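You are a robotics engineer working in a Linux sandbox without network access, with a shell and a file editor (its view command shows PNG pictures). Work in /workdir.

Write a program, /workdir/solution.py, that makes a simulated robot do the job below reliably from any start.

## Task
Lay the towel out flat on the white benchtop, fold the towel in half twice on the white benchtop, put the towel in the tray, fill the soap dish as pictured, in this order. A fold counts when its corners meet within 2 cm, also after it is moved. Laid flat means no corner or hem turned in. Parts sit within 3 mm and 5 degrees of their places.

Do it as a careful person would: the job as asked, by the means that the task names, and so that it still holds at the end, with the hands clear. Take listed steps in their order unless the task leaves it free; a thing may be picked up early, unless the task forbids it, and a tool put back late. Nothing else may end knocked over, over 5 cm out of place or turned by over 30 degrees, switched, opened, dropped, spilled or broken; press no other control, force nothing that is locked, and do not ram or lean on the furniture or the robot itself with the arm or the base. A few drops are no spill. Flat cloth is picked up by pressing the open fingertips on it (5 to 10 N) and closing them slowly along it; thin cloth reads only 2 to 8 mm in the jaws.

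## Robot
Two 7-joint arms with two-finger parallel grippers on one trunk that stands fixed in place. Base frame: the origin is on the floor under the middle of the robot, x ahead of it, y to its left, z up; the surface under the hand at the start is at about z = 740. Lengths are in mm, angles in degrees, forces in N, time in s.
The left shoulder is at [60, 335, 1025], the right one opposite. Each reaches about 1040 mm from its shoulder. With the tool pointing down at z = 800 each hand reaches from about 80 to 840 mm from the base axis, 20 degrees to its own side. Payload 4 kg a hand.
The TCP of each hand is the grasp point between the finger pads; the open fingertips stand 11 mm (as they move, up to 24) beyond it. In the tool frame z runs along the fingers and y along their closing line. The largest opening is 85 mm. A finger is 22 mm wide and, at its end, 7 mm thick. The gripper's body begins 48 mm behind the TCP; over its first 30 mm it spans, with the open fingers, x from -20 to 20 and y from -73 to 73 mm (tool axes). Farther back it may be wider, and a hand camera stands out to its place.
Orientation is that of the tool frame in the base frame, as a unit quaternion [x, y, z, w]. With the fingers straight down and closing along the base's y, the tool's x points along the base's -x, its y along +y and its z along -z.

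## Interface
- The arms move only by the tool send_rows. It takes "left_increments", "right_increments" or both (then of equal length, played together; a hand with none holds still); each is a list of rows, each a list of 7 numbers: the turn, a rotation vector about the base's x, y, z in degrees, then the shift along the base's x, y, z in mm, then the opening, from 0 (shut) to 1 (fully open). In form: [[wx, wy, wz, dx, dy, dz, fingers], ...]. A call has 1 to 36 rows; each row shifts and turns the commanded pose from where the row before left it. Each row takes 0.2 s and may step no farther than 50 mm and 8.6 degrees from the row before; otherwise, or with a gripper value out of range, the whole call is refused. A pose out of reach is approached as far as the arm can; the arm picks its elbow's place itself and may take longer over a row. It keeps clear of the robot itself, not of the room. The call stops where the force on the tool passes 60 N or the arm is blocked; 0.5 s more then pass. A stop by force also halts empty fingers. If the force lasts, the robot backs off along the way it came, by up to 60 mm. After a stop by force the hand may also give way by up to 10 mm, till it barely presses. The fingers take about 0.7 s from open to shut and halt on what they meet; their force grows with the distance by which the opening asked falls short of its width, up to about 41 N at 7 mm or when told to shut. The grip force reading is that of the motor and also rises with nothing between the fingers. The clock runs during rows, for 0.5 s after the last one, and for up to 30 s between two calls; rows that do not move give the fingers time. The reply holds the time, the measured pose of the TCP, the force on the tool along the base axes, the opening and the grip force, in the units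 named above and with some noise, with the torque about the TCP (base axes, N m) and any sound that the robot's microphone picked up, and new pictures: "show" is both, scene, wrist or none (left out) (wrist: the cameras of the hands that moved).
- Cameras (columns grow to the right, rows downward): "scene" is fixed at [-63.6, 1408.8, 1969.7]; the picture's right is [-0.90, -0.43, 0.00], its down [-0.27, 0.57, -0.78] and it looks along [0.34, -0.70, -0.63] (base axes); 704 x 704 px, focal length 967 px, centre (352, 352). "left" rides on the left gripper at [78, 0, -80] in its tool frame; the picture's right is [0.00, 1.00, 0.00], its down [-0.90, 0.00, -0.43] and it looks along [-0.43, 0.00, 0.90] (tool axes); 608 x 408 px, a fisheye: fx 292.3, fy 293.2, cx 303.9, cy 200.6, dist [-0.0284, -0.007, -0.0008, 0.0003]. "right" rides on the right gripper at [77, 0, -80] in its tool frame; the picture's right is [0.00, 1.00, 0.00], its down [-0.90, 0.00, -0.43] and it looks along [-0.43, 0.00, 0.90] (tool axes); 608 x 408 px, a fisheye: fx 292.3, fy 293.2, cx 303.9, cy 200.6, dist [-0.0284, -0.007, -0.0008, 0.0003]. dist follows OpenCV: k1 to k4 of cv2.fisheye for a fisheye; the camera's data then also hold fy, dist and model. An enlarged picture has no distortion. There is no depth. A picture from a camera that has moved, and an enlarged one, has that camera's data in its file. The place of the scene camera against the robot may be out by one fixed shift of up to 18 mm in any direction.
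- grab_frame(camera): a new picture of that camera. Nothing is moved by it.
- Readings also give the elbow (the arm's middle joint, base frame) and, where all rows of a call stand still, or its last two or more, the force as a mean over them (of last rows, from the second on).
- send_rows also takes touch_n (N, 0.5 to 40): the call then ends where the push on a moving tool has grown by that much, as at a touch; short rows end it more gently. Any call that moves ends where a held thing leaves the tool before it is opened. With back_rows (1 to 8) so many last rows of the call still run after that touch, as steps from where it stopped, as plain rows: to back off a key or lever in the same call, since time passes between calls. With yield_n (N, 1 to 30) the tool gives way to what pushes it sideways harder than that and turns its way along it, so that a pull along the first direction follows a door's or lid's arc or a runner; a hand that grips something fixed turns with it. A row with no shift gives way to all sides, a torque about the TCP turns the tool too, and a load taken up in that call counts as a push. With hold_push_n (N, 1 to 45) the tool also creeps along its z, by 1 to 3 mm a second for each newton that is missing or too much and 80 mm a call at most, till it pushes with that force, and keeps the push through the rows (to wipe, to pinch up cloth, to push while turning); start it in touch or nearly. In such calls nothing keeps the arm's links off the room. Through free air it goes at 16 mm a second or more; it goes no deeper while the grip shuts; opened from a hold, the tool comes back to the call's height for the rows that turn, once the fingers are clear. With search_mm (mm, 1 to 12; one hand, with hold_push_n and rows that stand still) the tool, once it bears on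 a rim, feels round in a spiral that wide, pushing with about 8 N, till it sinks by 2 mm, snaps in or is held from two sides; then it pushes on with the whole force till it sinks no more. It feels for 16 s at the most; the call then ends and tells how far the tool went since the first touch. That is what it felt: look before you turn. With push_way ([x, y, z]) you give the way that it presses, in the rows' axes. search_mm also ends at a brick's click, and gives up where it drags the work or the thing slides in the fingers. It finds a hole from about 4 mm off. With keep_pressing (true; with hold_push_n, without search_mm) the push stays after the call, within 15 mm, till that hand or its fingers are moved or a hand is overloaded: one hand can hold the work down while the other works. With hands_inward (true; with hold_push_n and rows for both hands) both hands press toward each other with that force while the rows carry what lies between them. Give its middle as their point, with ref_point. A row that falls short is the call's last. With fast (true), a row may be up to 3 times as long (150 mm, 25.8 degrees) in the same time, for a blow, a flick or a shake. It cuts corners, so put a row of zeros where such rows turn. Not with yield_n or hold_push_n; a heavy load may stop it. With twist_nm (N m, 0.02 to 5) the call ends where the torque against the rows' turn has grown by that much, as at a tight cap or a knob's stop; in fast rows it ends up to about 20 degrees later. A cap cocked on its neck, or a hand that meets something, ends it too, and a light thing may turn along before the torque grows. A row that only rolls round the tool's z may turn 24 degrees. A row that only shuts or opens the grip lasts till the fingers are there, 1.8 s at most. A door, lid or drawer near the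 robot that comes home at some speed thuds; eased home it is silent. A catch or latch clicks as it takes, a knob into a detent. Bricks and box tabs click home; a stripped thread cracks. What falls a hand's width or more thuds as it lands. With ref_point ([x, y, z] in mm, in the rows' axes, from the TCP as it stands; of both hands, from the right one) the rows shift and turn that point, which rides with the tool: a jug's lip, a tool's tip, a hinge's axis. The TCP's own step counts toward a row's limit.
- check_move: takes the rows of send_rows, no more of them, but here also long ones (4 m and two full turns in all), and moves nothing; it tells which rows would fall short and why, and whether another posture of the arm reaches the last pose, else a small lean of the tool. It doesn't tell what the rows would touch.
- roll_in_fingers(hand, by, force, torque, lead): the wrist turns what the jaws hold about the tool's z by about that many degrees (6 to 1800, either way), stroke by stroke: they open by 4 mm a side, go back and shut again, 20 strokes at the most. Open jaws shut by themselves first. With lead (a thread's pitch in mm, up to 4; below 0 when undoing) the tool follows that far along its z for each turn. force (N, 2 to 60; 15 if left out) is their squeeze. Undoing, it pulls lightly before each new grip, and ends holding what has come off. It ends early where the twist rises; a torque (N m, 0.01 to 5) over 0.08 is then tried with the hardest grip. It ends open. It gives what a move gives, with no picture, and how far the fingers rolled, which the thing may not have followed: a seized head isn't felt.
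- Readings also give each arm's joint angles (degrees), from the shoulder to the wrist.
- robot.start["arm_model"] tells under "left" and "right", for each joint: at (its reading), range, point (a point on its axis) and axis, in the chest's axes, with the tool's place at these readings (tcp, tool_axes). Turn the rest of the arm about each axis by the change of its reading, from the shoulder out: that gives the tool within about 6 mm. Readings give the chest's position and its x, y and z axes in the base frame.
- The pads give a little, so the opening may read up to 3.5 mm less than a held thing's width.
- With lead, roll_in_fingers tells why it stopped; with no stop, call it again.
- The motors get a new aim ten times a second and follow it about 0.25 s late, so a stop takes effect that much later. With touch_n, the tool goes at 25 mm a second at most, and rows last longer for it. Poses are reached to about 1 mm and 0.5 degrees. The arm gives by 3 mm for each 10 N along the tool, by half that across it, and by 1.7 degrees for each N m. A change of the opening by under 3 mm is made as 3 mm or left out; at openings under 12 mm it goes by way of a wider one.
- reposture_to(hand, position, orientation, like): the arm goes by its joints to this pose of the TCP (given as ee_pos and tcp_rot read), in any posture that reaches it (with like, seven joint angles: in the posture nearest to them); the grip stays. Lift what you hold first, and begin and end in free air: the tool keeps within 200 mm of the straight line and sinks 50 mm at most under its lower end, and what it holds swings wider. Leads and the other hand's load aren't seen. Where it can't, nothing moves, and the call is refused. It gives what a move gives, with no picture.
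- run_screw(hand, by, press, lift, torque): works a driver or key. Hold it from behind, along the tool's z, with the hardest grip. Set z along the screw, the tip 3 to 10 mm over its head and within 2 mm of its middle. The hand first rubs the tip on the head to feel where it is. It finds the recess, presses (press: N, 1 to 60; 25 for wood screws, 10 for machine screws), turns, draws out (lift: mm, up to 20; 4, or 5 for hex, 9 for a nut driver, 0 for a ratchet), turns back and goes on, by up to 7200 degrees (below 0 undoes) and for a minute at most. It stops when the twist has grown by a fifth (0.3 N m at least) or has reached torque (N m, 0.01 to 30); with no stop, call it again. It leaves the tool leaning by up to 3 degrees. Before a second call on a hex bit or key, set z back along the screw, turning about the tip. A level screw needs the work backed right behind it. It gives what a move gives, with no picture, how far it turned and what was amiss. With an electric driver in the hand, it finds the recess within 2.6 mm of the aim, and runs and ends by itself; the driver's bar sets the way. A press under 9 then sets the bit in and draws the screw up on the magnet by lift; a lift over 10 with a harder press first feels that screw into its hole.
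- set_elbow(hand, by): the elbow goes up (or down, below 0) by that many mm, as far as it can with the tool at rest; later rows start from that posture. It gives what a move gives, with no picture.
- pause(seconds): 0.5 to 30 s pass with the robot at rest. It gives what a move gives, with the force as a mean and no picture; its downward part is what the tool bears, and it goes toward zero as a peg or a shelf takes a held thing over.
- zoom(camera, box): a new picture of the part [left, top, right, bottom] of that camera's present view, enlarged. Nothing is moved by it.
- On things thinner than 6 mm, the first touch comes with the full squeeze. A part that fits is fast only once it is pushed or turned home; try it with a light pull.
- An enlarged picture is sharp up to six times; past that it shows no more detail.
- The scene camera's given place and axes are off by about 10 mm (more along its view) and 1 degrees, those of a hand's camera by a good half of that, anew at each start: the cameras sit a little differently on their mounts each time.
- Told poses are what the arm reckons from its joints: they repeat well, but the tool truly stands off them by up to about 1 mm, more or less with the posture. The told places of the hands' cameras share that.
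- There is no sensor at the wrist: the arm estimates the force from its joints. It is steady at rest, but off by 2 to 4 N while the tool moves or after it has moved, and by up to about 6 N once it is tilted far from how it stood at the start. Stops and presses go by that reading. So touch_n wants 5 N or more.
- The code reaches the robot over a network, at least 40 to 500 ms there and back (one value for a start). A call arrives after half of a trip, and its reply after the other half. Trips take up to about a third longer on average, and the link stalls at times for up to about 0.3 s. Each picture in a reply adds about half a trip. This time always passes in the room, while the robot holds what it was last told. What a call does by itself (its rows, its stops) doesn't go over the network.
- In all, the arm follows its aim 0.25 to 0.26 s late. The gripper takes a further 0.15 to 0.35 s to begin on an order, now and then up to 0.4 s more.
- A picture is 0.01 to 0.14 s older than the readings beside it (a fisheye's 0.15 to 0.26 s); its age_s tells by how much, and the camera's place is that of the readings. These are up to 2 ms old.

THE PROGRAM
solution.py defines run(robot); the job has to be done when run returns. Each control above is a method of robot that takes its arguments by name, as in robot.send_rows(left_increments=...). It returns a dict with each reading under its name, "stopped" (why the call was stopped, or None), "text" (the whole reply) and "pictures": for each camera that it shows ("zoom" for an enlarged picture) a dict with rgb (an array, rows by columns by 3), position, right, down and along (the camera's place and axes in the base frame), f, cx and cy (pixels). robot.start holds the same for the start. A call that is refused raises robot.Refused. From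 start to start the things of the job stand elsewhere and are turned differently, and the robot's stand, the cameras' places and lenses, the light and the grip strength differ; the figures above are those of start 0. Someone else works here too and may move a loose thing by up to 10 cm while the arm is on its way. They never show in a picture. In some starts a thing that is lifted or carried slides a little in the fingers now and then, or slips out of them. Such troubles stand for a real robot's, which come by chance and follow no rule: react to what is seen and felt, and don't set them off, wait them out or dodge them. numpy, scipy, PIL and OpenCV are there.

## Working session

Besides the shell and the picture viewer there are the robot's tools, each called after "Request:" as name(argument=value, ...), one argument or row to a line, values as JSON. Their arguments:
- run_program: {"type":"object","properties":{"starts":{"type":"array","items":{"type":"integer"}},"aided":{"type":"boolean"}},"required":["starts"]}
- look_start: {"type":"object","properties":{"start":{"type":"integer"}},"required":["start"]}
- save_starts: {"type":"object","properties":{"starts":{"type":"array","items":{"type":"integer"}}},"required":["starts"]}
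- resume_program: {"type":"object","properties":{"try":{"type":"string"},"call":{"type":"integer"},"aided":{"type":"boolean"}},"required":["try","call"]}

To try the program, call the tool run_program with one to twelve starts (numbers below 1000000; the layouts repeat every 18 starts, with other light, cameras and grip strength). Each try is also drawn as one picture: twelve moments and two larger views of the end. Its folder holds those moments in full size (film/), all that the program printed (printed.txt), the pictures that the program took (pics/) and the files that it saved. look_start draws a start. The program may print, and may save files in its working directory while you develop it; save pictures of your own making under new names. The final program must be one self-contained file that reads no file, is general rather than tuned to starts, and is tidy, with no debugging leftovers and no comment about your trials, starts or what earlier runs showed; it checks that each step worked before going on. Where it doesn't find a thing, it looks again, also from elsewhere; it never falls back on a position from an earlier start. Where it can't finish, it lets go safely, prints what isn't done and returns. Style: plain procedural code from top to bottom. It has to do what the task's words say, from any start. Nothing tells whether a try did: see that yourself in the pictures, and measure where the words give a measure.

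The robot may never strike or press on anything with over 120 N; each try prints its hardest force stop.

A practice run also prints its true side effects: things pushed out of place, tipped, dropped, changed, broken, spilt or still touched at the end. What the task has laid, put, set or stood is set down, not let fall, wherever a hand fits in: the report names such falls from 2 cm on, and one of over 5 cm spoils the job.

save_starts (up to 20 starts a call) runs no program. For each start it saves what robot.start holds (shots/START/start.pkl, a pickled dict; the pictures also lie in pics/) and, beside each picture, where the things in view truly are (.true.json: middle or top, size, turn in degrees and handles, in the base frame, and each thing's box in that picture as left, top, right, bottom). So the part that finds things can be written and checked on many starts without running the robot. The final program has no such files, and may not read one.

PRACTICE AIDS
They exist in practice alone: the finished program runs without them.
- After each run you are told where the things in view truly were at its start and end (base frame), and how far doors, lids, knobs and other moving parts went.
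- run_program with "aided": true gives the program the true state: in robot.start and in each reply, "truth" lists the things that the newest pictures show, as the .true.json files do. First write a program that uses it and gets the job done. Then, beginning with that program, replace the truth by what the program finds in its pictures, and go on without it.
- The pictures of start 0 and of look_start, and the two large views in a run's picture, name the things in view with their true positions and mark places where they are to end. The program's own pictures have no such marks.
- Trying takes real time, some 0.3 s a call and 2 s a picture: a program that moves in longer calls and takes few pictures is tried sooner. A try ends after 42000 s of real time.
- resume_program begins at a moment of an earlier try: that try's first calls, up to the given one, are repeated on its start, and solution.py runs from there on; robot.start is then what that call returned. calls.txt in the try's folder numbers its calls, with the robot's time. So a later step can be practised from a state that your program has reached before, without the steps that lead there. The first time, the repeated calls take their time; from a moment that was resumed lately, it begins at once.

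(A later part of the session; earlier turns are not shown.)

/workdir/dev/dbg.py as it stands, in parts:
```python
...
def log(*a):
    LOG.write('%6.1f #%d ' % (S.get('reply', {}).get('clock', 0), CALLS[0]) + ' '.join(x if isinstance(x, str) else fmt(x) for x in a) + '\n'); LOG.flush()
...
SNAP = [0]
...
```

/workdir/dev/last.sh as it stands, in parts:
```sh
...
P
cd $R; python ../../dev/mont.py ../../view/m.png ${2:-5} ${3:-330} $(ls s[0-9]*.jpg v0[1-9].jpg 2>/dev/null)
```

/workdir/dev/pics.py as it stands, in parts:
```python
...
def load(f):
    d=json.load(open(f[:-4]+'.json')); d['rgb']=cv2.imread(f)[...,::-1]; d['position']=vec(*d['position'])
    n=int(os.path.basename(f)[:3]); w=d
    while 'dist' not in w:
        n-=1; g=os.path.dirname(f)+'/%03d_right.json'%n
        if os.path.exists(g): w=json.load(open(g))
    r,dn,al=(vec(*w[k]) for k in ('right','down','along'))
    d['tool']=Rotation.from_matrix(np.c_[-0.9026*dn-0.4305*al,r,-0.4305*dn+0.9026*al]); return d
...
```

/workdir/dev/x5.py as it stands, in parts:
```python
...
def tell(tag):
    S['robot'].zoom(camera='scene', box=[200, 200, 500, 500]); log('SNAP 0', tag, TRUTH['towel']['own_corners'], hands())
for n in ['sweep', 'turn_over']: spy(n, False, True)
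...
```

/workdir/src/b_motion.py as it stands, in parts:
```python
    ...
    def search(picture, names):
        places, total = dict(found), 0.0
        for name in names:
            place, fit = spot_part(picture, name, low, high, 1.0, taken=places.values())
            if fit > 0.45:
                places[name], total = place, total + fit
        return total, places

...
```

```bash
cd /workdir; for k in 2 4 5 12 6 7; do echo == s$k; grep -E "!!|STOP|unwind" runs/037_start$k/log.txt | grep -v "not in the f" | sed -E 's/ F\([^)]*\)//g' | cut -c1-260; done; for k in 2 4; do echo; tail -22 runs/037_start$k/joints.txt; done
```

```text
== s2
 375.4 #146 !! turn_over Mishap('the left hand did not get there: out of reach') L(350,-269,60.5) w41.6 R(474,-275,71.8) w42.4 (69.4,67.3,-27.4,46.8,54.8,83.1,-97.7) (-7.5,35.3,-10.4,103,-5.6,47.7,3.4)
 377.8 #148 !! put_towel_down Mishap('the left hand did not get there: out of reach') L(349,-269,64.8) w49.6 R(474,-275,91.2) w50.4 (69.4,67.0,-27.5,46.7,54.7,83.4,-97.6) (-7.6,33.3,-10.5,103,-5.7,50.4,3.1)
== s4
 311.5 #113 !! turn_over Mishap('the left hand did not get there: out of reach') L(318,-203,64.4) w41.6 R(438,-211,71.3) w42.4 (72.1,54.0,-4.4,65.6,23.6,68.1,-86.4) (18.9,34.6,16.1,106,-25.2,52.7,13.7)
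 313.9 #115 !! put_towel_down Mishap('the left hand did not get there: out of reach') L(318,-203,69.5) w50.0 R(439,-212,110) w50.4 (72.1,53.7,-4.4,65.4,23.6,68.5,-86.2) (19.7,30.7,17.1,104,-22.8,58.1,11.0)
== s5
 242.4 #103 > unwind (right)
 254.1 #107 > unwind (right)
 297.7 #124 !! turn_over Mishap('the left hand did not get there: out of reach') L(283,-231,51.1) w8.1 R(383,-244,39.9) w7.6 (70.7,59.8,-25.3,63.6,48.2,75.8,-106) (-12.4,35.9,-23.6,117,4.2,39.2,-10.7)
 313.9 #129 > unwind (left)
 320.1 #131 > unwind (right)
 328.4 #135 > unwind (right)
 365.8 #148 > unwind (right)
 399.7 #161 > unwind (right)
 430.9 #172 > unwind (right)
 495.9 #195 > unwind (right)
 508.5 #199 > unwind (right)
 542.0 #210 > unwind (right)
 645.0 #248 > unwind (left)
 715.0 #276 > unwind (right)
 726.6 #280 > unwind (right)
 775.5 #299 !! turn_over Mishap('the left hand did not get there: out of reach') L(267,-261,57.0) w42.1 R(384,-269,62.1) w42.4 (71.5,64.6,-28.6,50.7,46.3,83.4,-101) (-19.7,31.4,-27.3,120,5.4,37.3,-7.2)
 777.7 #301 !! put_towel_down Mishap('the left hand did not get there: out of reach') L(266,-261,61.9) w50.0 R(385,-268,86.8) w50.5 (71.6,64.3,-28.6,50.5,46.1,83.8,-101) (-20.8,28.4,-28.6,119,3.8,41.4,-6.4)
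== s12
  71.7 #32 STOP stopped in row 6 (right hand): the held thing left the tool; the commanded pose is now the measured one
 364.3 #143 !! turn_over Mishap('the left hand did not get there: out of reach') L(371,-294,49.5) w42.0 R(491,-302,57.7) w42.0 (79.0,71.4,8.2,33.5,22.0,80.2,-81.7) (-9.7,38.2,-9.0,100,-5.5,48.2,7.4)
 367.0 #145 !! put_towel_down Mishap('the left hand did not get there: out of reach') L(370,-295,54.2) w50.0 R(491,-303,84.1) w50.0 (78.9,71.2,8.2,33.3,21.9,80.5,-81.6) (-9.8,35.7,-9.1,99.2,-5.6,51.9,7.0)
== s6
  84.2 #33 STOP stopped in row 5 (right hand): the held thing left the tool; the commanded pose is now the measured one
 868.3 #306 > unwind (left)
 923.6 #322 !! put_in_tray Mishap('the left hand did not get there: out of reach') L(516,298,229) w12.9 R(331,-581,340) w85.2 (-23.6,29.5,-43.3,85.8,20.1,73.6,99.6) (-19.8,7.9,27.3,90.5,-3.6,82.5,47.2)
 957.0 #329 > unwind (left)
 963.4 #331 > unwind (right)
1070.3 #386 STOP stopped in row 12 (right hand): the held thing left the tool; the commanded pose is now the measured one
1094.2 #398 STOP stopped in row 7 (right hand): the held thing left the tool; the commanded pose is now the measured one
== s7
 395.9 #153 !! pinch Mishap('the left hand does not hold the towel') L(765,481,30.5) w0.0 R(329,-580,341) w85.3 (8.1,61.3,42.0,68.1,-47.1,46.5,17.6) (-27.8,7.4,17.9,90.4,-2.40,82.5,45.7)
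 403.0 #155 > unwind (left)
 409.3 #157 > unwind (right)
 471.1 #178 !! pinch Mishap('the left hand does not hold the towel') L(402,503,27.1) w0.0 R(331,-580,340) w85.3 (-21.0,33.5,8.6,118,-10.2,29.6,-52.9) (-56.4,8.5,-16.1,89.4,2.50,82.4,40.1)
 477.3 #180 > unwind (left)
 480.5 #182 > unwind (right)
 715.0 #263 !! carry Mishap('the left hand did not get there: out of reach') L(464,225,30.3) w2.7 R(452,-224,9.1) w4.1 (-10.9,41.7,-38.2,112,42.3,39.2,-14.7) (-5.6,41.4,-29.5,114,36.7,32.6,-93.7)
 720.8 #265 !! release Mishap('the left hand did not get there: out of reach') L(450,228,59.3) w40.0 R(451,-224,59.2) w40.5 (-13.4,38.7,-41.6,112,37.4,44.0,-10.5) (-8.7,36.2,-34.2,112,30.8,40.5,-88.8)

126 send_rows (6.4,46.8,-41.6,76.7,31.7,67.9,38.6) (-20.0,36.1,-25.7,90.1,17.5,57.9,79.5)
127 send_rows (-61.7,9.0,-21.9,89.3,3.2,82.5,39.1) (-19.9,36.1,-25.7,90.1,17.5,57.9,79.5)
128 send_rows (-61.5,8.9,-22.0,89.3,3.3,82.5,39.0) (24.1,8.6,-8.1,93.7,8.7,67.0,-34.6)
130 send_rows (22.1,52.7,-24.6,77.1,30.7,51.6,-56.2) (4.5,40.2,-2.70,100,4.4,32.8,-9.5)
131 send_rows (22.9,55.5,-22.8,77.9,31.5,47.7,-57.1) (4.5,40.2,-2.70,100,4.4,32.8,-9.5)
132 send_rows (22.9,55.4,-22.8,78.0,31.5,47.8,-57.1) (4.9,43.9,-2.20,101,4.6,28.3,-9.8)
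133 send_rows (31.3,42.5,-16.4,108,34.0,29.2,-72.9) (15.9,34.6,1.80,128,3.3,10.0,-17.6)
134 send_rows (27.0,34.4,-22.5,105,27.3,40.7,-66.0) (15.1,22.4,0.80,125,2.80,25.7,-16.8)
135 send_rows (-46.5,7.7,-4.3,90.0,0.70,82.2,42.1) (15.2,22.6,0.80,125,2.80,25.7,-16.9)
136 send_rows (-46.5,7.7,-4.3,90.0,0.60,82.2,42.1) (28.3,8.4,-3.3,93.6,7.8,67.1,-34.0)
138 send_rows (35.3,22.5,-21.5,141,89.9,30.6,-140) (35.4,45.4,-4.9,77.6,2.60,63.8,-39.8)
139 send_rows (43.9,38.1,-22.5,134,96.8,38.1,-154) (41.2,55.4,-4.4,68.0,2.10,63.1,-44.4)
140 send_rows (44.0,41.1,-22.6,134,101,39.4,-159) (41.2,55.5,-4.4,68.0,2.10,63.2,-44.4)
141 send_rows (44.0,41.0,-22.6,134,101,39.4,-159) (41.3,56.9,-4.2,68.3,2.10,61.4,-44.4)
142 send_rows (45.6,41.6,-22.7,131,98.1,40.1,-156) (40.1,55.3,-4.3,71.5,2.20,59.2,-43.3)
143 send_rows (52.1,38.5,-32.1,91.2,53.2,66.6,-107) (17.7,32.0,-8.7,90.5,-2.80,61.8,-23.1)
144 send_rows (67.2,69.2,-27.4,49.0,56.3,79.3,-98.8) (-6.1,40.1,-10.2,107,-5.4,39.0,3.1)
145 send_rows (67.4,69.3,-27.3,48.8,56.3,79.5,-98.8) (-6.4,40.3,-10.3,106,-5.6,39.6,3.3)
146 send_rows (69.4,67.3,-27.4,46.8,54.8,83.1,-97.7) (-7.5,35.3,-10.4,103,-5.6,47.7,3.4)
147 send_rows (69.4,67.3,-27.4,46.8,54.8,83.2,-97.7) (-7.5,35.2,-10.4,104,-5.6,47.7,3.4)
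148 send_rows (69.4,67.0,-27.5,46.7,54.7,83.4,-97.6) (-7.6,33.3,-10.5,103,-5.7,50.4,3.1)
149 send_rows (69.4,67.0,-27.5,46.7,54.7,83.5,-97.5) (-7.7,32.3,-10.5,102,-5.8,51.9,2.90)

93 send_rows (-3.5,40.2,-44.9,91.7,31.3,61.4,38.8) (-6.7,30.0,-14.7,98.2,9.0,53.1,79.7)
94 send_rows (-64.5,9.1,-25.8,89.2,4.2,82.6,38.2) (-6.7,30.0,-14.8,98.2,9.0,53.1,79.7)
95 send_rows (-64.3,9.3,-25.8,89.0,4.3,82.8,38.1) (60.8,7.8,19.4,94.7,6.4,68.1,-43.6)
97 send_rows (16.6,45.0,-24.9,95.2,32.6,41.7,-60.2) (26.0,37.3,15.2,109,-15.1,27.5,0.70)
98 send_rows (18.2,48.1,-22.3,96.2,34.2,37.3,-61.8) (26.0,37.3,15.2,109,-15.1,27.6,0.70)
99 send_rows (18.2,48.0,-22.3,96.2,34.1,37.4,-61.8) (24.3,41.2,12.9,110,-16.4,22.6,1.70)
100 send_rows (29.2,37.2,-13.2,122,38.5,19.7,-75.5) (38.3,34.0,12.2,133,-21.4,6.7,-7.4)
101 send_rows (20.8,27.7,-24.1,119,28.4,33.7,-65.3) (49.8,21.8,26.2,129,-13.6,24.0,-13.4)
102 send_rows (-50.4,7.9,-8.6,89.8,1.10,82.4,42.0) (49.8,21.8,26.2,129,-13.7,24.0,-13.4)
103 send_rows (-50.4,7.8,-8.6,89.9,1.10,82.4,41.9) (67.0,8.2,26.8,94.7,5.0,68.1,-42.3)
105 send_rows (31.2,14.2,-4.3,142,35.0,17.0,-69.2) (55.0,49.8,21.1,70.9,-20.4,72.7,-30.8)
106 send_rows (68.8,31.1,26.7,142,48.1,-1.90,-96.0) (56.8,60.6,19.3,58.4,-22.6,73.6,-36.3)
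107 send_rows (71.6,35.2,31.0,142,46.3,-7.2,-94.7) (56.8,60.5,19.3,58.6,-22.6,73.4,-36.2)
108 send_rows (71.5,35.1,30.8,142,46.4,-7.0,-94.7) (56.6,61.8,18.9,58.8,-22.7,71.8,-36.1)
109 send_rows (70.6,34.5,26.2,140,45.3,-2.50,-96.2) (56.1,59.8,18.6,63.2,-22.6,69.0,-34.1)
110 send_rows (62.4,26.5,-5.1,101,23.7,53.4,-81.9) (42.4,33.8,18.0,88.4,-20.0,68.1,-17.2)
111 send_rows (71.0,56.7,-4.0,67.6,24.8,63.6,-86.8) (18.6,39.5,13.9,109,-28.8,44.9,16.8)
112 send_rows (71.2,56.7,-3.9,67.4,24.9,63.9,-86.8) (18.6,39.5,14.0,109,-28.8,45.1,16.7)
113 send_rows (72.1,54.0,-4.4,65.6,23.6,68.1,-86.4) (18.9,34.6,16.1,106,-25.2,52.7,13.7)
114 send_rows (72.1,54.1,-4.4,65.6,23.7,68.1,-86.4) (18.8,34.6,16.1,106,-25.1,52.7,13.7)
115 send_rows (72.1,53.7,-4.4,65.4,23.6,68.5,-86.2) (19.7,30.7,17.1,104,-22.8,58.1,11.0)
116 send_rows (72.0,52.7,-4.5,64.8,23.3,70.1,-85.6) (19.6,30.8,17.1,104,-22.8,58.2,11.0)
```

```bash
cd /workdir; cat > dev/folds.py <<'P'
import sys,re,glob,numpy as np
for d in sorted(glob.glob('runs/%s*'%sys.argv[1]),key=lambda s:int(s.split('start')[1])):
    on=False; out=[]
    for l in open(d+'/log.txt'):
        if '> fold_lengthwise' in l: on=True; out.append('\n  F1')
        if '> untangle' in l or '> spread' in l or '> insert' in l or '> move_part' in l: on=False
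        if not on: continue
        if '> fold_across' in l: out.append('F2')
        m=re.search(r'#(\d+) (pinch|sweep) .*L\(.*?,([-\d.]+)\) w([\d.]+).*R\(.*?,([-\d.]+)\) w([\d.]+)',l)
        if m: out.append('p(%s,%s)'%(m.group(4),m.group(6)) if m.group(2)=='pinch' else 'sw#%s(z%s w%s)'%(m.group(1),m.group(3),m.group(4)))
        m=re.search(r'(SNAP \d+ \w+|VIEW \d+ size \S+ gap \S+) (?:true )?(\(\(.*?\)\))',l)
        if m and any(o.startswith('sw') for o in out[len(out)-out[::-1].index('\n  F1'):]):
            C=np.array(eval(m.group(2))); D=np.linalg.norm(C[:,None,:2]-C[None,:,:2],axis=2); Z=C[np.argsort(-C[:,2])]
            out.append('\n      '+m.group(1).replace('size ','').replace('gap ','')+' MAX%d '%D.max()+' '.join('%d,%d,z%d'%(*(c-Z[3])[:2],c[2]-740) for c in Z))
    print(d[5:],' '.join(out))
P
python dev/folds.py 037
```

```text
037_start0 
  F1 p(5.2,6.0) F2 p(5.2,6.8) sw#177(z12.0 w16.8) 
      SNAP 0 before16 MAX82 60,-56,z36 8,3,z20 6,1,z11 0,0,z9 sw#183(z24.2 w85.2) 
      SNAP 1 before45 MAX92 34,-79,z38 0,7,z21 6,5,z14 0,0,z9 sw#187(z21.3 w86.0) 
      VIEW 13 (169,221) 0.86 MAX97 35,-83,z37 -5,6,z21 3,5,z15 0,0,z10 
      VIEW 14 (170,221) 0.86 MAX97 35,-83,z37 -5,6,z21 3,5,z15 0,0,z10 sw#198(z12.2 w9.2) 
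      SNAP 2 before16 MAX103 -59,-6,z33 13,-80,z29 -55,-10,z26 0,0,z16 sw#200(z12.8 w85.6) sw#203(z12.7 w14.0) 
      SNAP 3 before16 MAX100 62,-56,z29 -9,15,z23 -5,10,z19 0,0,z15 sw#205(z13.7 w86.0) sw#208(z13.5 w12.4) 
      SNAP 4 before16 MAX99 -75,66,z44 -69,47,z35 -73,61,z32 0,0,z18 sw#214(z19.9 w86.0) 
      SNAP 5 before45 MAX107 57,-83,z22 3,10,z17 7,-1,z12 0,0,z9 sw#218(z21.2 w86.0) 
      VIEW 15 (186,201) 0.80 MAX107 46,-85,z24 -10,7,z16 -2,-4,z14 0,0,z9 
  F1 p(6.0,6.0) F2 p(6.4,7.2)
037_start1 
  F1 p(4.8,5.6) F2 p(11.2,12.8) sw#129(z11.2 w21.6) 
      SNAP 0 before16 MAX45 30,-21,z28 43,-16,z22 36,-11,z9 0,0,z8 sw#135(z21.2 w85.6) 
      SNAP 1 before45 MAX77 4,-10,z31 18,-8,z30 -57,12,z9 0,0,z9 sw#139(z20.7 w84.0) 
      VIEW 9 (171,198) 0.91 MAX80 8,-9,z30 20,-9,z27 -58,11,z10 0,0,z9
037_start2 
  F1 p(6.0,6.4) F2 p(6.8,12.8)
037_start3 
  F1 p(6.5,6.8) F2 p(9.9,7.1) sw#250(z11.8 w20.7) 
      SNAP 0 before16 MAX14 -2,2,z19 8,-9,z17 3,-10,z12 0,0,z8 sw#256(z21.5 w86.4) 
      SNAP 1 before45 MAX19 8,-1,z28 16,-11,z25 10,-12,z15 0,0,z9 sw#260(z22.8 w84.3) 
      VIEW 19 (206,212) 0.81 MAX19 8,2,z27 17,-10,z22 10,-12,z15 0,0,z10 
  F1 p(7.5,4.1)
037_start4 
  F1 p(8.4,5.6) F2 p(8.4,7.2)
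037_start5 
  F1 p(4.9,4.1) F2 p(8.9,8.1) 
  F1 p(5.9,5.9) F2 p(8.9,8.4)
037_start6 
  F1 p(3.9,6.3) F2 p(8.4,5.7) sw#183(z11.1 w16.8) 
      SNAP 0 before16 MAX16 -5,9,z22 7,-2,z18 1,-4,z13 0,0,z8 sw#189(z27.3 w85.2) 
      SNAP 1 before45 MAX12 4,1,z30 9,-8,z24 2,-7,z13 0,0,z9 sw#193(z20.7 w85.5) 
      VIEW 12 (178,198) 0.88 MAX16 13,-4,z27 12,-12,z21 3,-9,z15 0,0,z9 
  F1 p(3.9,6.9) F2 p(8.4,5.7) sw#311(z8.0 w12.9) 
      SNAP 2 before16 MAX182 -140,113,z26 -3,-7,z10 -5,-5,z4 0,0,z3 sw#313(z11.5 w85.2) sw#316(z7.2 w14.1) 
      SNAP 3 before16 MAX176 -138,104,z27 1,-5,z8 3,6,z3 0,0,z3 sw#318(z10.3 w85.2) sw#321(z6.9 w14.1) 
      VIEW 23 (165,185) 0.79 MAX194 189,44,z21 172,51,z20 182,43,z19 0,0,z14
037_start7 
  F1 p(6.5,5.7) F2 p(8.4,11.6) sw#132(z11.1 w18.1) 
      SNAP 0 before16 MAX12 7,-6,z26 12,-3,z17 1,-2,z13 0,0,z8 sw#138(z21.8 w85.3) 
      SNAP 1 before45 MAX35 -1,-11,z22 9,0,z15 -26,0,z9 0,0,z9 sw#142(z22.4 w85.3) 
      VIEW 8 (179,210) 0.88 MAX12 3,-1,z27 12,2,z24 5,0,z14 0,0,z9
037_start8 
  F1 p(5.6,4.0) F2 p(8.5,7.2) sw#170(z11.2 w17.6) 
      SNAP 0 before16 MAX19 14,-13,z30 14,-6,z21 6,3,z16 0,0,z9 sw#176(z22.9 w85.7) 
      SNAP 1 before45 MAX11 6,-9,z33 8,-5,z27 4,2,z16 0,0,z10 sw#180(z22.4 w84.1) 
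      VIEW 12 (172,200) 0.90 MAX9 5,-6,z30 8,-5,z25 4,2,z16 0,0,z10
037_start9 
  F1 p(5.3,4.8) F2 p(7.1,4.8) sw#187(z6.9 w14.8) 
      SNAP 0 before16 MAX190 -140,129,z34 -5,20,z4 3,15,z3 0,0,z3 sw#189(z5.9 w85.7) sw#192(z7.0 w17.2) 
      SNAP 1 before16 MAX185 141,107,z25 133,106,z25 152,106,z20 0,0,z9 sw#198(z15.7 w86.0) 
      SNAP 2 before45 MAX206 137,112,z14 166,123,z9 146,113,z9 0,0,z9 sw#202(z16.2 w83.1) 
      VIEW 9 (182,188) 0.83 MAX208 135,117,z15 170,121,z9 143,118,z9 0,0,z9 
  F1 p(4.1,4.1) F2 p(5.3,5.6) sw#353(z9.9 w16.0) 
      SNAP 3 before16 MAX19 8,16,z31 4,8,z13 2,-3,z9 0,0,z2 sw#355(z10.5 w86.4) sw#358(z10.4 w20.1) 
      SNAP 4 before16 MAX12 -1,6,z35 -3,6,z22 4,-4,z14 0,0,z9 sw#364(z21.1 w85.7) 
      SNAP 5 before45 MAX66 31,-28,z37 34,-50,z17 35,-57,z15 0,0,z8 sw#368(z22.0 w85.7) 
      VIEW 24 (175,205) 0.90 MAX59 31,-27,z28 32,-48,z19 28,-52,z14 0,0,z10
037_start12 
  F1 p(5.9,5.9) F2 p(10.5,6.3)
037_start16 
  F1 p(3.6,4.0) F2 p(8.8,7.6) sw#155(z10.8 w18.0) 
      SNAP 0 before16 MAX13 -10,-5,z23 -2,-1,z15 3,-5,z14 0,0,z10 sw#161(z27.1 w85.2) 
      SNAP 1 before45 MAX56 -8,14,z19 6,14,z11 -40,-18,z10 0,0,z9 sw#165(z28.6 w85.2) 
      VIEW 10 (183,212) 0.83 MAX61 -11,10,z19 6,10,z11 -43,-27,z9 0,0,z9 
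  F1 p(6.4,5.2) F2 p(8.0,7.2) sw#307(z11.1 w19.2) 
      SNAP 2 before16 MAX16 16,-2,z25 12,1,z19 9,-1,z14 0,0,z13 sw#313(z27.6 w85.2) 
      SNAP 3 before45 MAX23 10,4,z21 -12,-3,z13 5,5,z13 0,0,z10 sw#317(z24.2 w85.2) 
      VIEW 23 (173,199) 0.82 MAX21 6,5,z22 3,6,z12 -12,-6,z9 0,0,z9
```

```bash
cd /workdir; cat > dev/crop.py <<'P'
import sys,pickle,cv2,numpy as np
# usage: crop.py RUN half scale cols k:v k:v ...
run,half,sc,cols=sys.argv[1],int(sys.argv[2]),float(sys.argv[3]),int(sys.argv[4]); out=[]
for a in sys.argv[5:]:
    k,v=a.split(':'); d=pickle.load(open(f'runs/{run}_start{k}/v{int(v):02d}.pkl','rb')); G=np.nan_to_num(d['view'].astype(np.float32)); low=d['low']
    im=(np.exp(np.stack([G[...,2]-G[...,1],G[...,2],G[...,2]+G[...,0]],-1))-10).clip(0,255).astype(np.uint8)
    T=d['truth']; c=np.array(T.get('centre',T.get('middle'))[:2]); P=cv2.copyMakeBorder(im,300,300,300,300,0); i,j=(c-low+300).astype(int)
    o=cv2.resize(P[i-half:i+half,j-half:j+half][::-1,::-1],None,fx=sc,fy=sc,interpolation=cv2.INTER_CUBIC)
    o=cv2.convertScaleAbs(o,alpha=190/max(1,np.percentile(o,90)))
    for q in T['own_corners']:
        p=(int((half-(q[1]-c[1]))*sc),int((half-(q[0]-c[0]))*sc)); cv2.circle(o,p,2,(255,0,0),-1); cv2.putText(o,'%d'%(q[2]-740),(p[0]+3,p[1]-3),0,.35,(255,0,0),1)
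    cv2.putText(o,a,(3,16),0,.6,(0,0,255),2); out.append(o)
while len(out)%cols: out.append(np.zeros_like(out[0]))
cv2.imwrite('view/m.png',np.vstack([np.hstack(out[i:i+cols]) for i in range(0,len(out),cols)]))
P
python dev/crop.py 037 225 0.8 5 0:8 0:9 0:11 0:22 0:23 6:20 6:21 9:6 9:7 9:22 3:13 3:14 3:16 3:25 3:26 16:6 16:8 2:6 7:6 8:10
```

```text
(no output)
```

View /workdir/view/m.png

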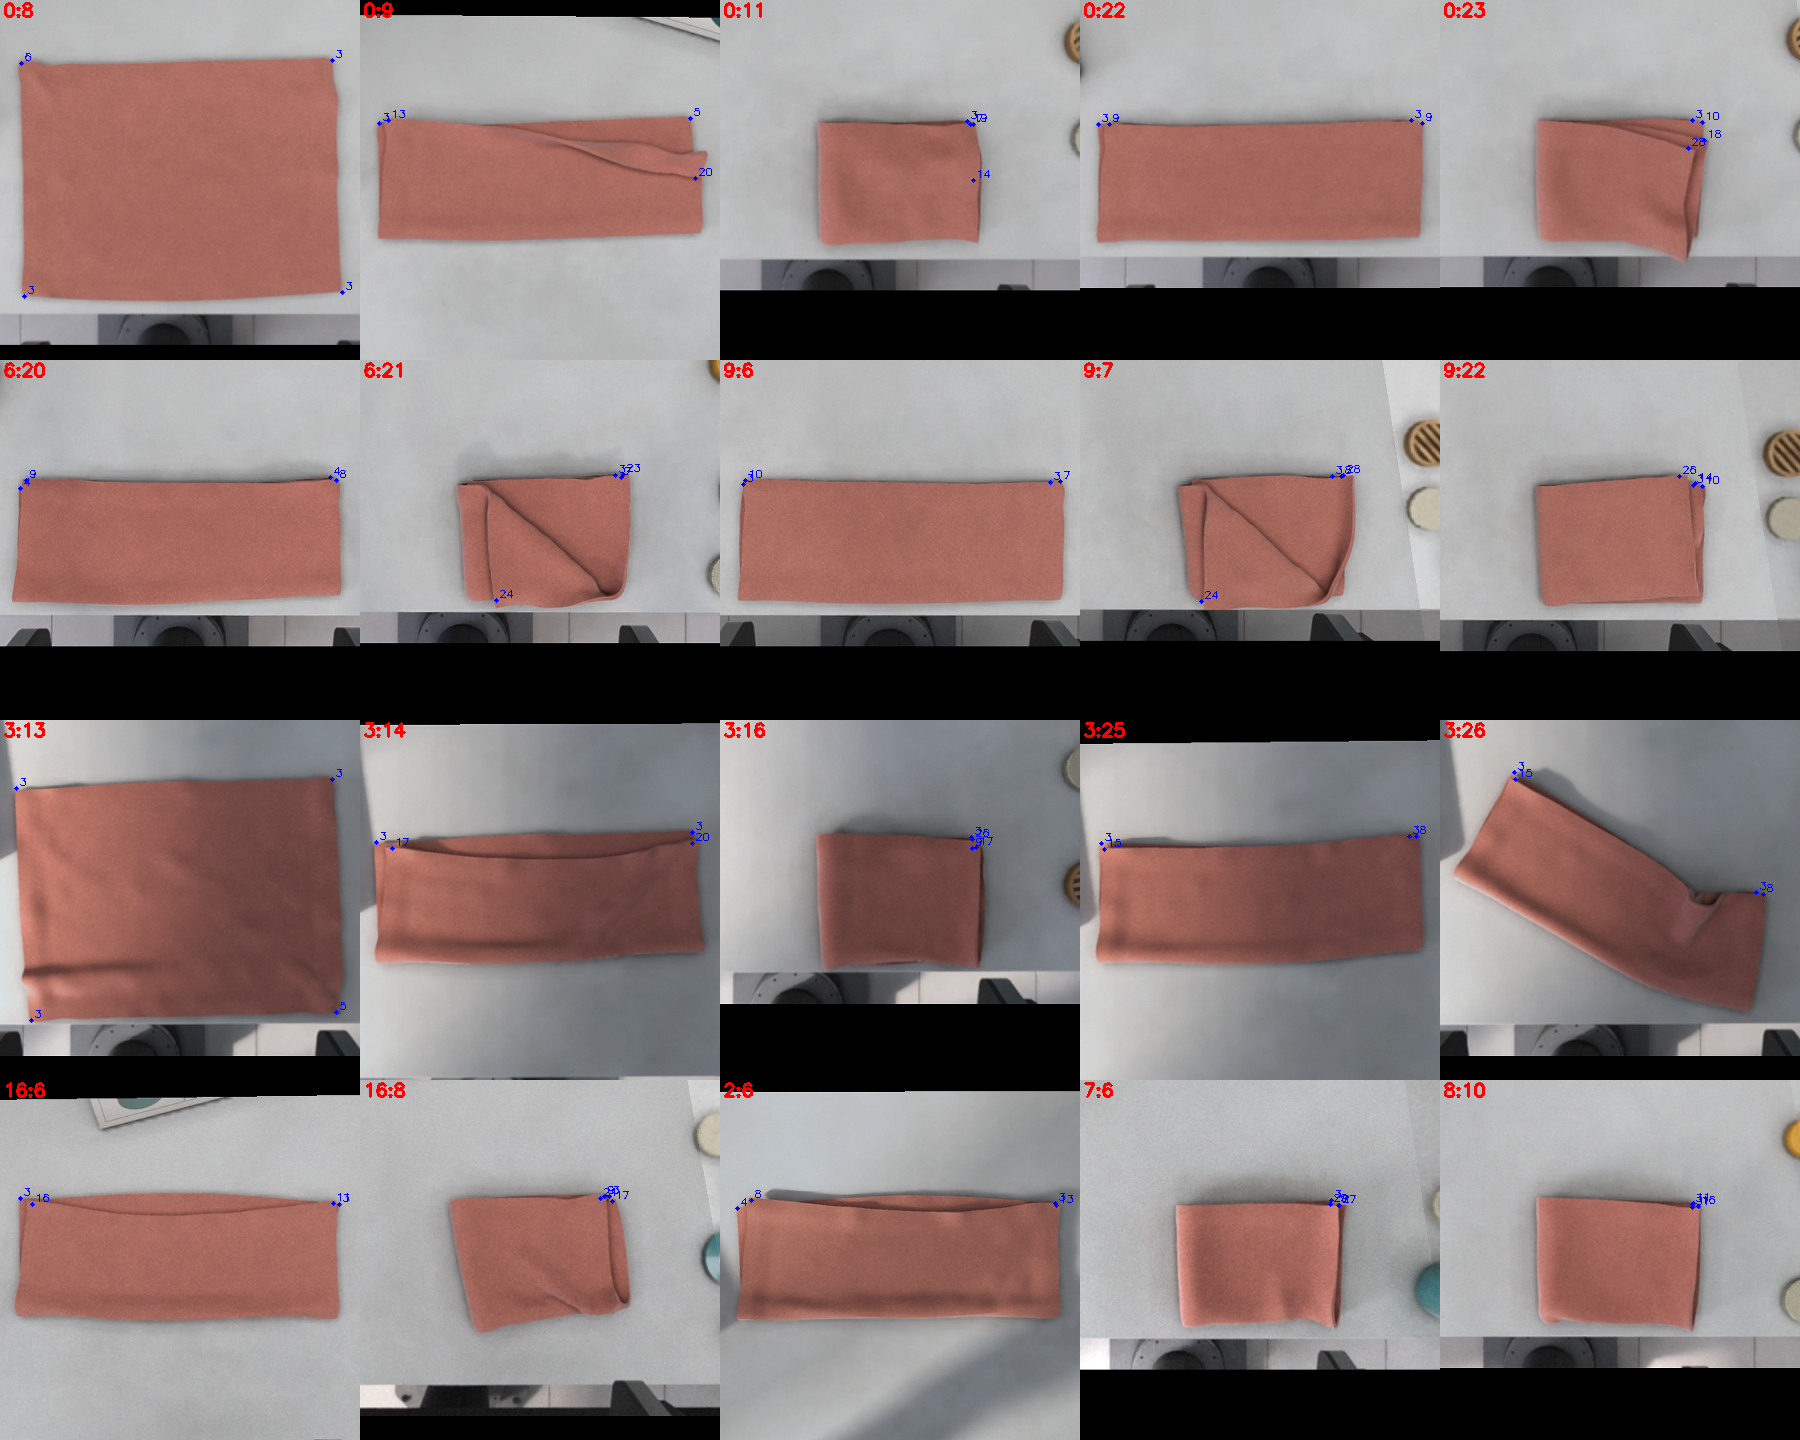

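```bash
cd /workdir; cat > dev/links.py <<'P'
import pickle,re,sys,numpy as np
from scipy.spatial.transform import Rotation
def links(st,hand,j):
    m=st['arm_model'][hand]; spin,off=np.eye(3),np.array(st['chest position'],float); P=[]
    for ax,pt,a in zip(m['axis'],m['point'],np.array(j)-m['at']):
        pt=np.array(pt,float); P.append(spin@pt+off); own=Rotation.from_rotvec(np.array(ax)/np.linalg.norm(ax)*a,degrees=True).as_matrix(); spin,off=spin@own,off+spin@(pt-own@pt)
    return [P[1],P[3],P[5],spin@m['tcp']+off]
def sd(a,b,c,d):
    t=np.linspace(0,1,30)[:,None]; return np.linalg.norm((a+(b-a)*t)[:,None]-(c+(d-c)*t)[None],axis=2).min()
if __name__=='__main__':
  for k in (0,1,3,6,7,8,9,16,2,4,5,12):
    st=pickle.load(open(f'shots/{k}/start.pkl','rb')); J={}
    for l in open(f'runs/037_start{k}/joints.txt'):
        n,_,a,b=l.split(); J[int(n)]=(eval(a),eval(b))
    L=open(f'runs/037_start{k}/log.txt').read().split('\n'); i=[n for n,l in enumerate(L) if '> fold_across' in l][0]
    l=[l for l in L[i:] if 'turn_over' in l][0]; n=int(re.search(r'#(\d+)',l).group(1)); bad='!!' in l
    for c in ([n] if bad else [n-2,n-1]):
        A,B=links(st,'left',J[c][0]),links(st,'right',J[c][1])
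        print(k,'FAIL' if bad else 'ok  ',J[c][0][:4],'Lel',A[1].astype(int),'Lwr',A[2].astype(int),'Rel',B[1].astype(int),'Rwr',B[2].astype(int),[[int(sd(A[p],A[p+1],B[q],B[q+1])) for q in range(3)] for p in (1,2)])
P
python dev/links.py; sed -n '320,324p' runs/037_start6/calls.txt | cut -c1-400; sed -n '316,323p' runs/037_start6/joints.txt; grep -A3 "^32[01] " runs/037_start6/joints.txt
```

```text
0 ok   (81.6, 59.0, 23.7, 71.8) Lel [ 118  -27 1239] Lwr [ 264 -234 1053] Rel [ 360 -316 1318] Rwr [ 555 -228 1087] [[150, 247, 286], [153, 247, 112]]
0 ok   (84.4, 54.6, 23.8, 70.2) Lel [  99  -12 1266] Lwr [ 236 -245 1105] Rel [ 333 -324 1344] Rwr [ 562 -238 1146] [[118, 250, 320], [118, 250, 147]]
1 ok   (76.2, 75.3, 14.5, 34.3) Lel [ 162  -64 1130] Lwr [ 269 -341 1028] Rel [ 349 -398 1322] Rwr [ 552 -348 1087] [[138, 254, 285], [149, 254, 114]]
1 ok   (79.1, 71.8, 14.5, 33.5) Lel [ 141  -61 1154] Lwr [ 234 -351 1075] Rel [ 314 -401 1352] Rwr [ 549 -360 1146] [[101, 263, 318], [107, 263, 148]]
3 ok   (75.3, 71.4, 5.2, 37.8) Lel [ 166  -54 1158] Lwr [ 252 -338 1055] Rel [ 348 -466 1298] Rwr [ 549 -348 1087] [[120, 250, 292], [120, 250, 118]]
3 ok   (67.4, 72.9, -40.2, 33.6) Lel [ 220  -37 1152] Lwr [ 222 -348 1106] Rel [ 322 -466 1324] Rwr [ 557 -358 1146] [[80, 251, 328], [80, 251, 157]]
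6 ok   (79.1, 62.1, 17.8, 61.7) Lel [ 136  -34 1219] Lwr [ 261 -271 1054] Rel [ 353 -333 1326] Rwr [ 550 -277 1088] [[134, 246, 284], [138, 246, 113]]
6 ok   (81.9, 58.4, 17.8, 59.8) Lel [ 116  -25 1243] Lwr [ 230 -282 1104] Rel [ 325 -338 1350] Rwr [ 557 -286 1145] [[98, 250, 321], [98, 250, 151]]
7 ok   (77.5, 55.8, 21.3, 75.3) Lel [ 141   -9 1259] Lwr [ 292 -208 1067] Rel [ 355 -312 1323] Rwr [ 540 -219 1087] [[175, 213, 246], [178, 213, 112]]
7 ok   (80.0, 51.5, 21.5, 73.3) Lel [ 123    5 1284] Lwr [ 268 -219 1119] Rel [ 324 -322 1352] Rwr [ 543 -228 1147] [[150, 216, 272], [150, 216, 139]]
8 ok   (79.8, 58.3, 18.7, 71.5) Lel [ 129  -22 1244] Lwr [ 258 -237 1054] Rel [ 354 -316 1325] Rwr [ 549 -245 1088] [[149, 249, 285], [151, 249, 114]]
8 ok   (82.5, 53.9, 18.6, 70.0) Lel [ 110   -7 1270] Lwr [ 230 -246 1106] Rel [ 328 -323 1348] Rwr [ 558 -255 1144] [[115, 252, 321], [115, 252, 148]]
9 ok   (82.7, 57.2, 31.2, 76.1) Lel [ 111  -21 1249] Lwr [ 288 -207 1068] Rel [ 359 -334 1320] Rwr [ 536 -217 1087] [[179, 216, 245], [181, 216, 111]]
9 ok   (85.5, 52.6, 32.1, 74.4) Lel [  92   -4 1277] Lwr [ 265 -216 1122] Rel [ 328 -345 1348] Rwr [ 538 -229 1145] [[156, 220, 272], [156, 220, 138]]
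16 ok   (74.8, 55.0, 5.8, 71.1) Lel [ 155   -1 1265] Lwr [ 244 -239 1080] Rel [ 334 -330 1343] Rwr [ 490 -243 1085] [[139, 215, 242], [139, 215, 110]]
16 ok   (76.5, 51.4, 5.5, 67.6) Lel [ 142   11 1286] Lwr [ 226 -250 1134] Rel [ 299 -339 1370] Rwr [ 501 -254 1143] [[114, 217, 269], [114, 217, 139]]
2 FAIL (69.4, 67.3, -27.4, 46.8) Lel [ 201  -30 1190] Lwr [ 194 -327 1088] Rel [ 299 -367 1369] Rwr [ 509 -332 1137] [[77, 264, 308], [77, 267, 141]]
4 FAIL (72.1, 54.0, -4.4, 65.6) Lel [ 169    8 1272] Lwr [ 226 -260 1118] Rel [ 289 -257 1370] Rwr [ 495 -268 1132] [[96, 208, 262], [96, 212, 130]]
5 FAIL (70.7, 59.8, -25.3, 63.6) Lel [ 185  -10 1238] Lwr [ 148 -285 1091] Rel [ 297 -388 1367] Rwr [ 442 -299 1102] [[72, 265, 286], [72, 268, 111]]
12 FAIL (79.0, 71.4, 8.2, 33.5) Lel [ 141  -60 1157] Lwr [ 217 -355 1077] Rel [ 314 -379 1355] Rwr [ 526 -359 1124] [[85, 260, 303], [93, 260, 138]]
320 802.6 s send_rows
321 805.2 s send_rows
322 807.9 s send_rows
323 811.5 s send_rows
324 813.8 s send_rows
365 send_rows (-58.3,8.5,-18.1,89.4,2.50,82.5,40.1) (-34.6,17.3,-30.8,130,14.3,36.4,-21.5)
367 send_rows (-58.4,8.5,-18.1,89.4,2.50,82.5,40.2) (-26.9,31.1,-23.0,120,21.9,33.4,-26.4)
368 send_rows (-58.4,8.5,-18.1,89.4,2.50,82.5,40.2) (-23.0,37.7,-17.9,122,27.6,24.5,-32.0)
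369 send_rows (-58.4,8.5,-18.1,89.4,2.50,82.5,40.2) (-23.0,37.6,-18.0,122,27.5,24.5,-32.0)
370 send_rows (-58.4,8.5,-18.1,89.4,2.50,82.5,40.2) (-9.8,43.3,-24.1,86.1,20.3,55.0,-35.4)
373 send_rows (-58.4,8.5,-18.1,89.4,2.50,82.5,40.2) (-9.6,53.5,-23.8,68.9,21.8,61.8,-31.0)
374 send_rows (-58.4,8.5,-18.1,89.4,2.50,82.5,40.2) (-9.4,53.7,-23.6,69.3,21.9,61.2,-31.3)
375 send_rows (-58.4,8.5,-18.1,89.4,2.50,82.5,40.2) (-9.5,54.2,-23.5,69.6,21.9,60.4,-31.2)
320 send_rows (39.4,75.5,-43.3,36.3,42.8,77.6,114) (-19.8,7.9,27.3,90.5,-3.6,82.5,47.2)
321 send_rows (39.7,74.9,-43.1,35.6,42.7,78.0,114) (-19.8,7.9,27.3,90.5,-3.6,82.5,47.2)
322 send_rows (-23.6,29.5,-43.3,85.8,20.1,73.6,99.6) (-19.8,7.9,27.3,90.5,-3.6,82.5,47.2)
323 send_rows (-23.6,29.4,-43.2,85.8,20.2,73.6,99.6) (-19.8,7.9,27.2,90.5,-3.6,82.5,47.2)
324 send_rows (-23.6,29.4,-43.2,85.8,20.2,73.6,99.6) (-19.7,7.7,27.2,90.7,-3.5,82.5,47.2)
```

```bash
cd /workdir; python dev/crop.py 037 170 1.05 5 1:9 3:19 6:12 7:8 8:12 9:24 16:10 16:23 0:13 9:9; grep -E "unwind" -B1 runs/037_start5/log.txt | head -0; awk '$1>=100 && $1<=107' runs/037_start5/joints.txt
```

```text
100 send_rows (13.2,50.6,-34.2,91.2,35.0,49.2,27.5) (-39.5,81.1,-90.7,106,81.6,88.3,24.7)
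101 send_rows (11.6,45.5,-37.3,88.5,31.1,56.6,30.5) (-39.7,75.9,-96.0,104,75.2,92.4,26.5)
102 send_rows (4.8,36.2,-42.2,97.1,28.1,57.5,31.7) (-48.0,71.5,-103,108,68.8,95.8,28.4)
103 send_rows (-57.6,8.6,-17.5,89.2,2.70,82.7,39.8) (-47.9,71.5,-103,108,68.7,95.9,28.5)
104 send_rows (-57.6,8.6,-17.4,89.3,2.60,82.7,39.9) (-94.2,44.3,-106,88.3,43.3,102,-6.1)
105 reposture_to (-57.6,8.6,-17.4,89.3,2.60,82.7,39.9) (-58.8,8.8,-18.7,89.2,2.80,82.7,39.9)
106 send_rows (-57.6,8.6,-17.4,89.3,2.60,82.7,39.9) (-39.4,-3.1,-77.9,104,5.6,67.1,-40.4)
```

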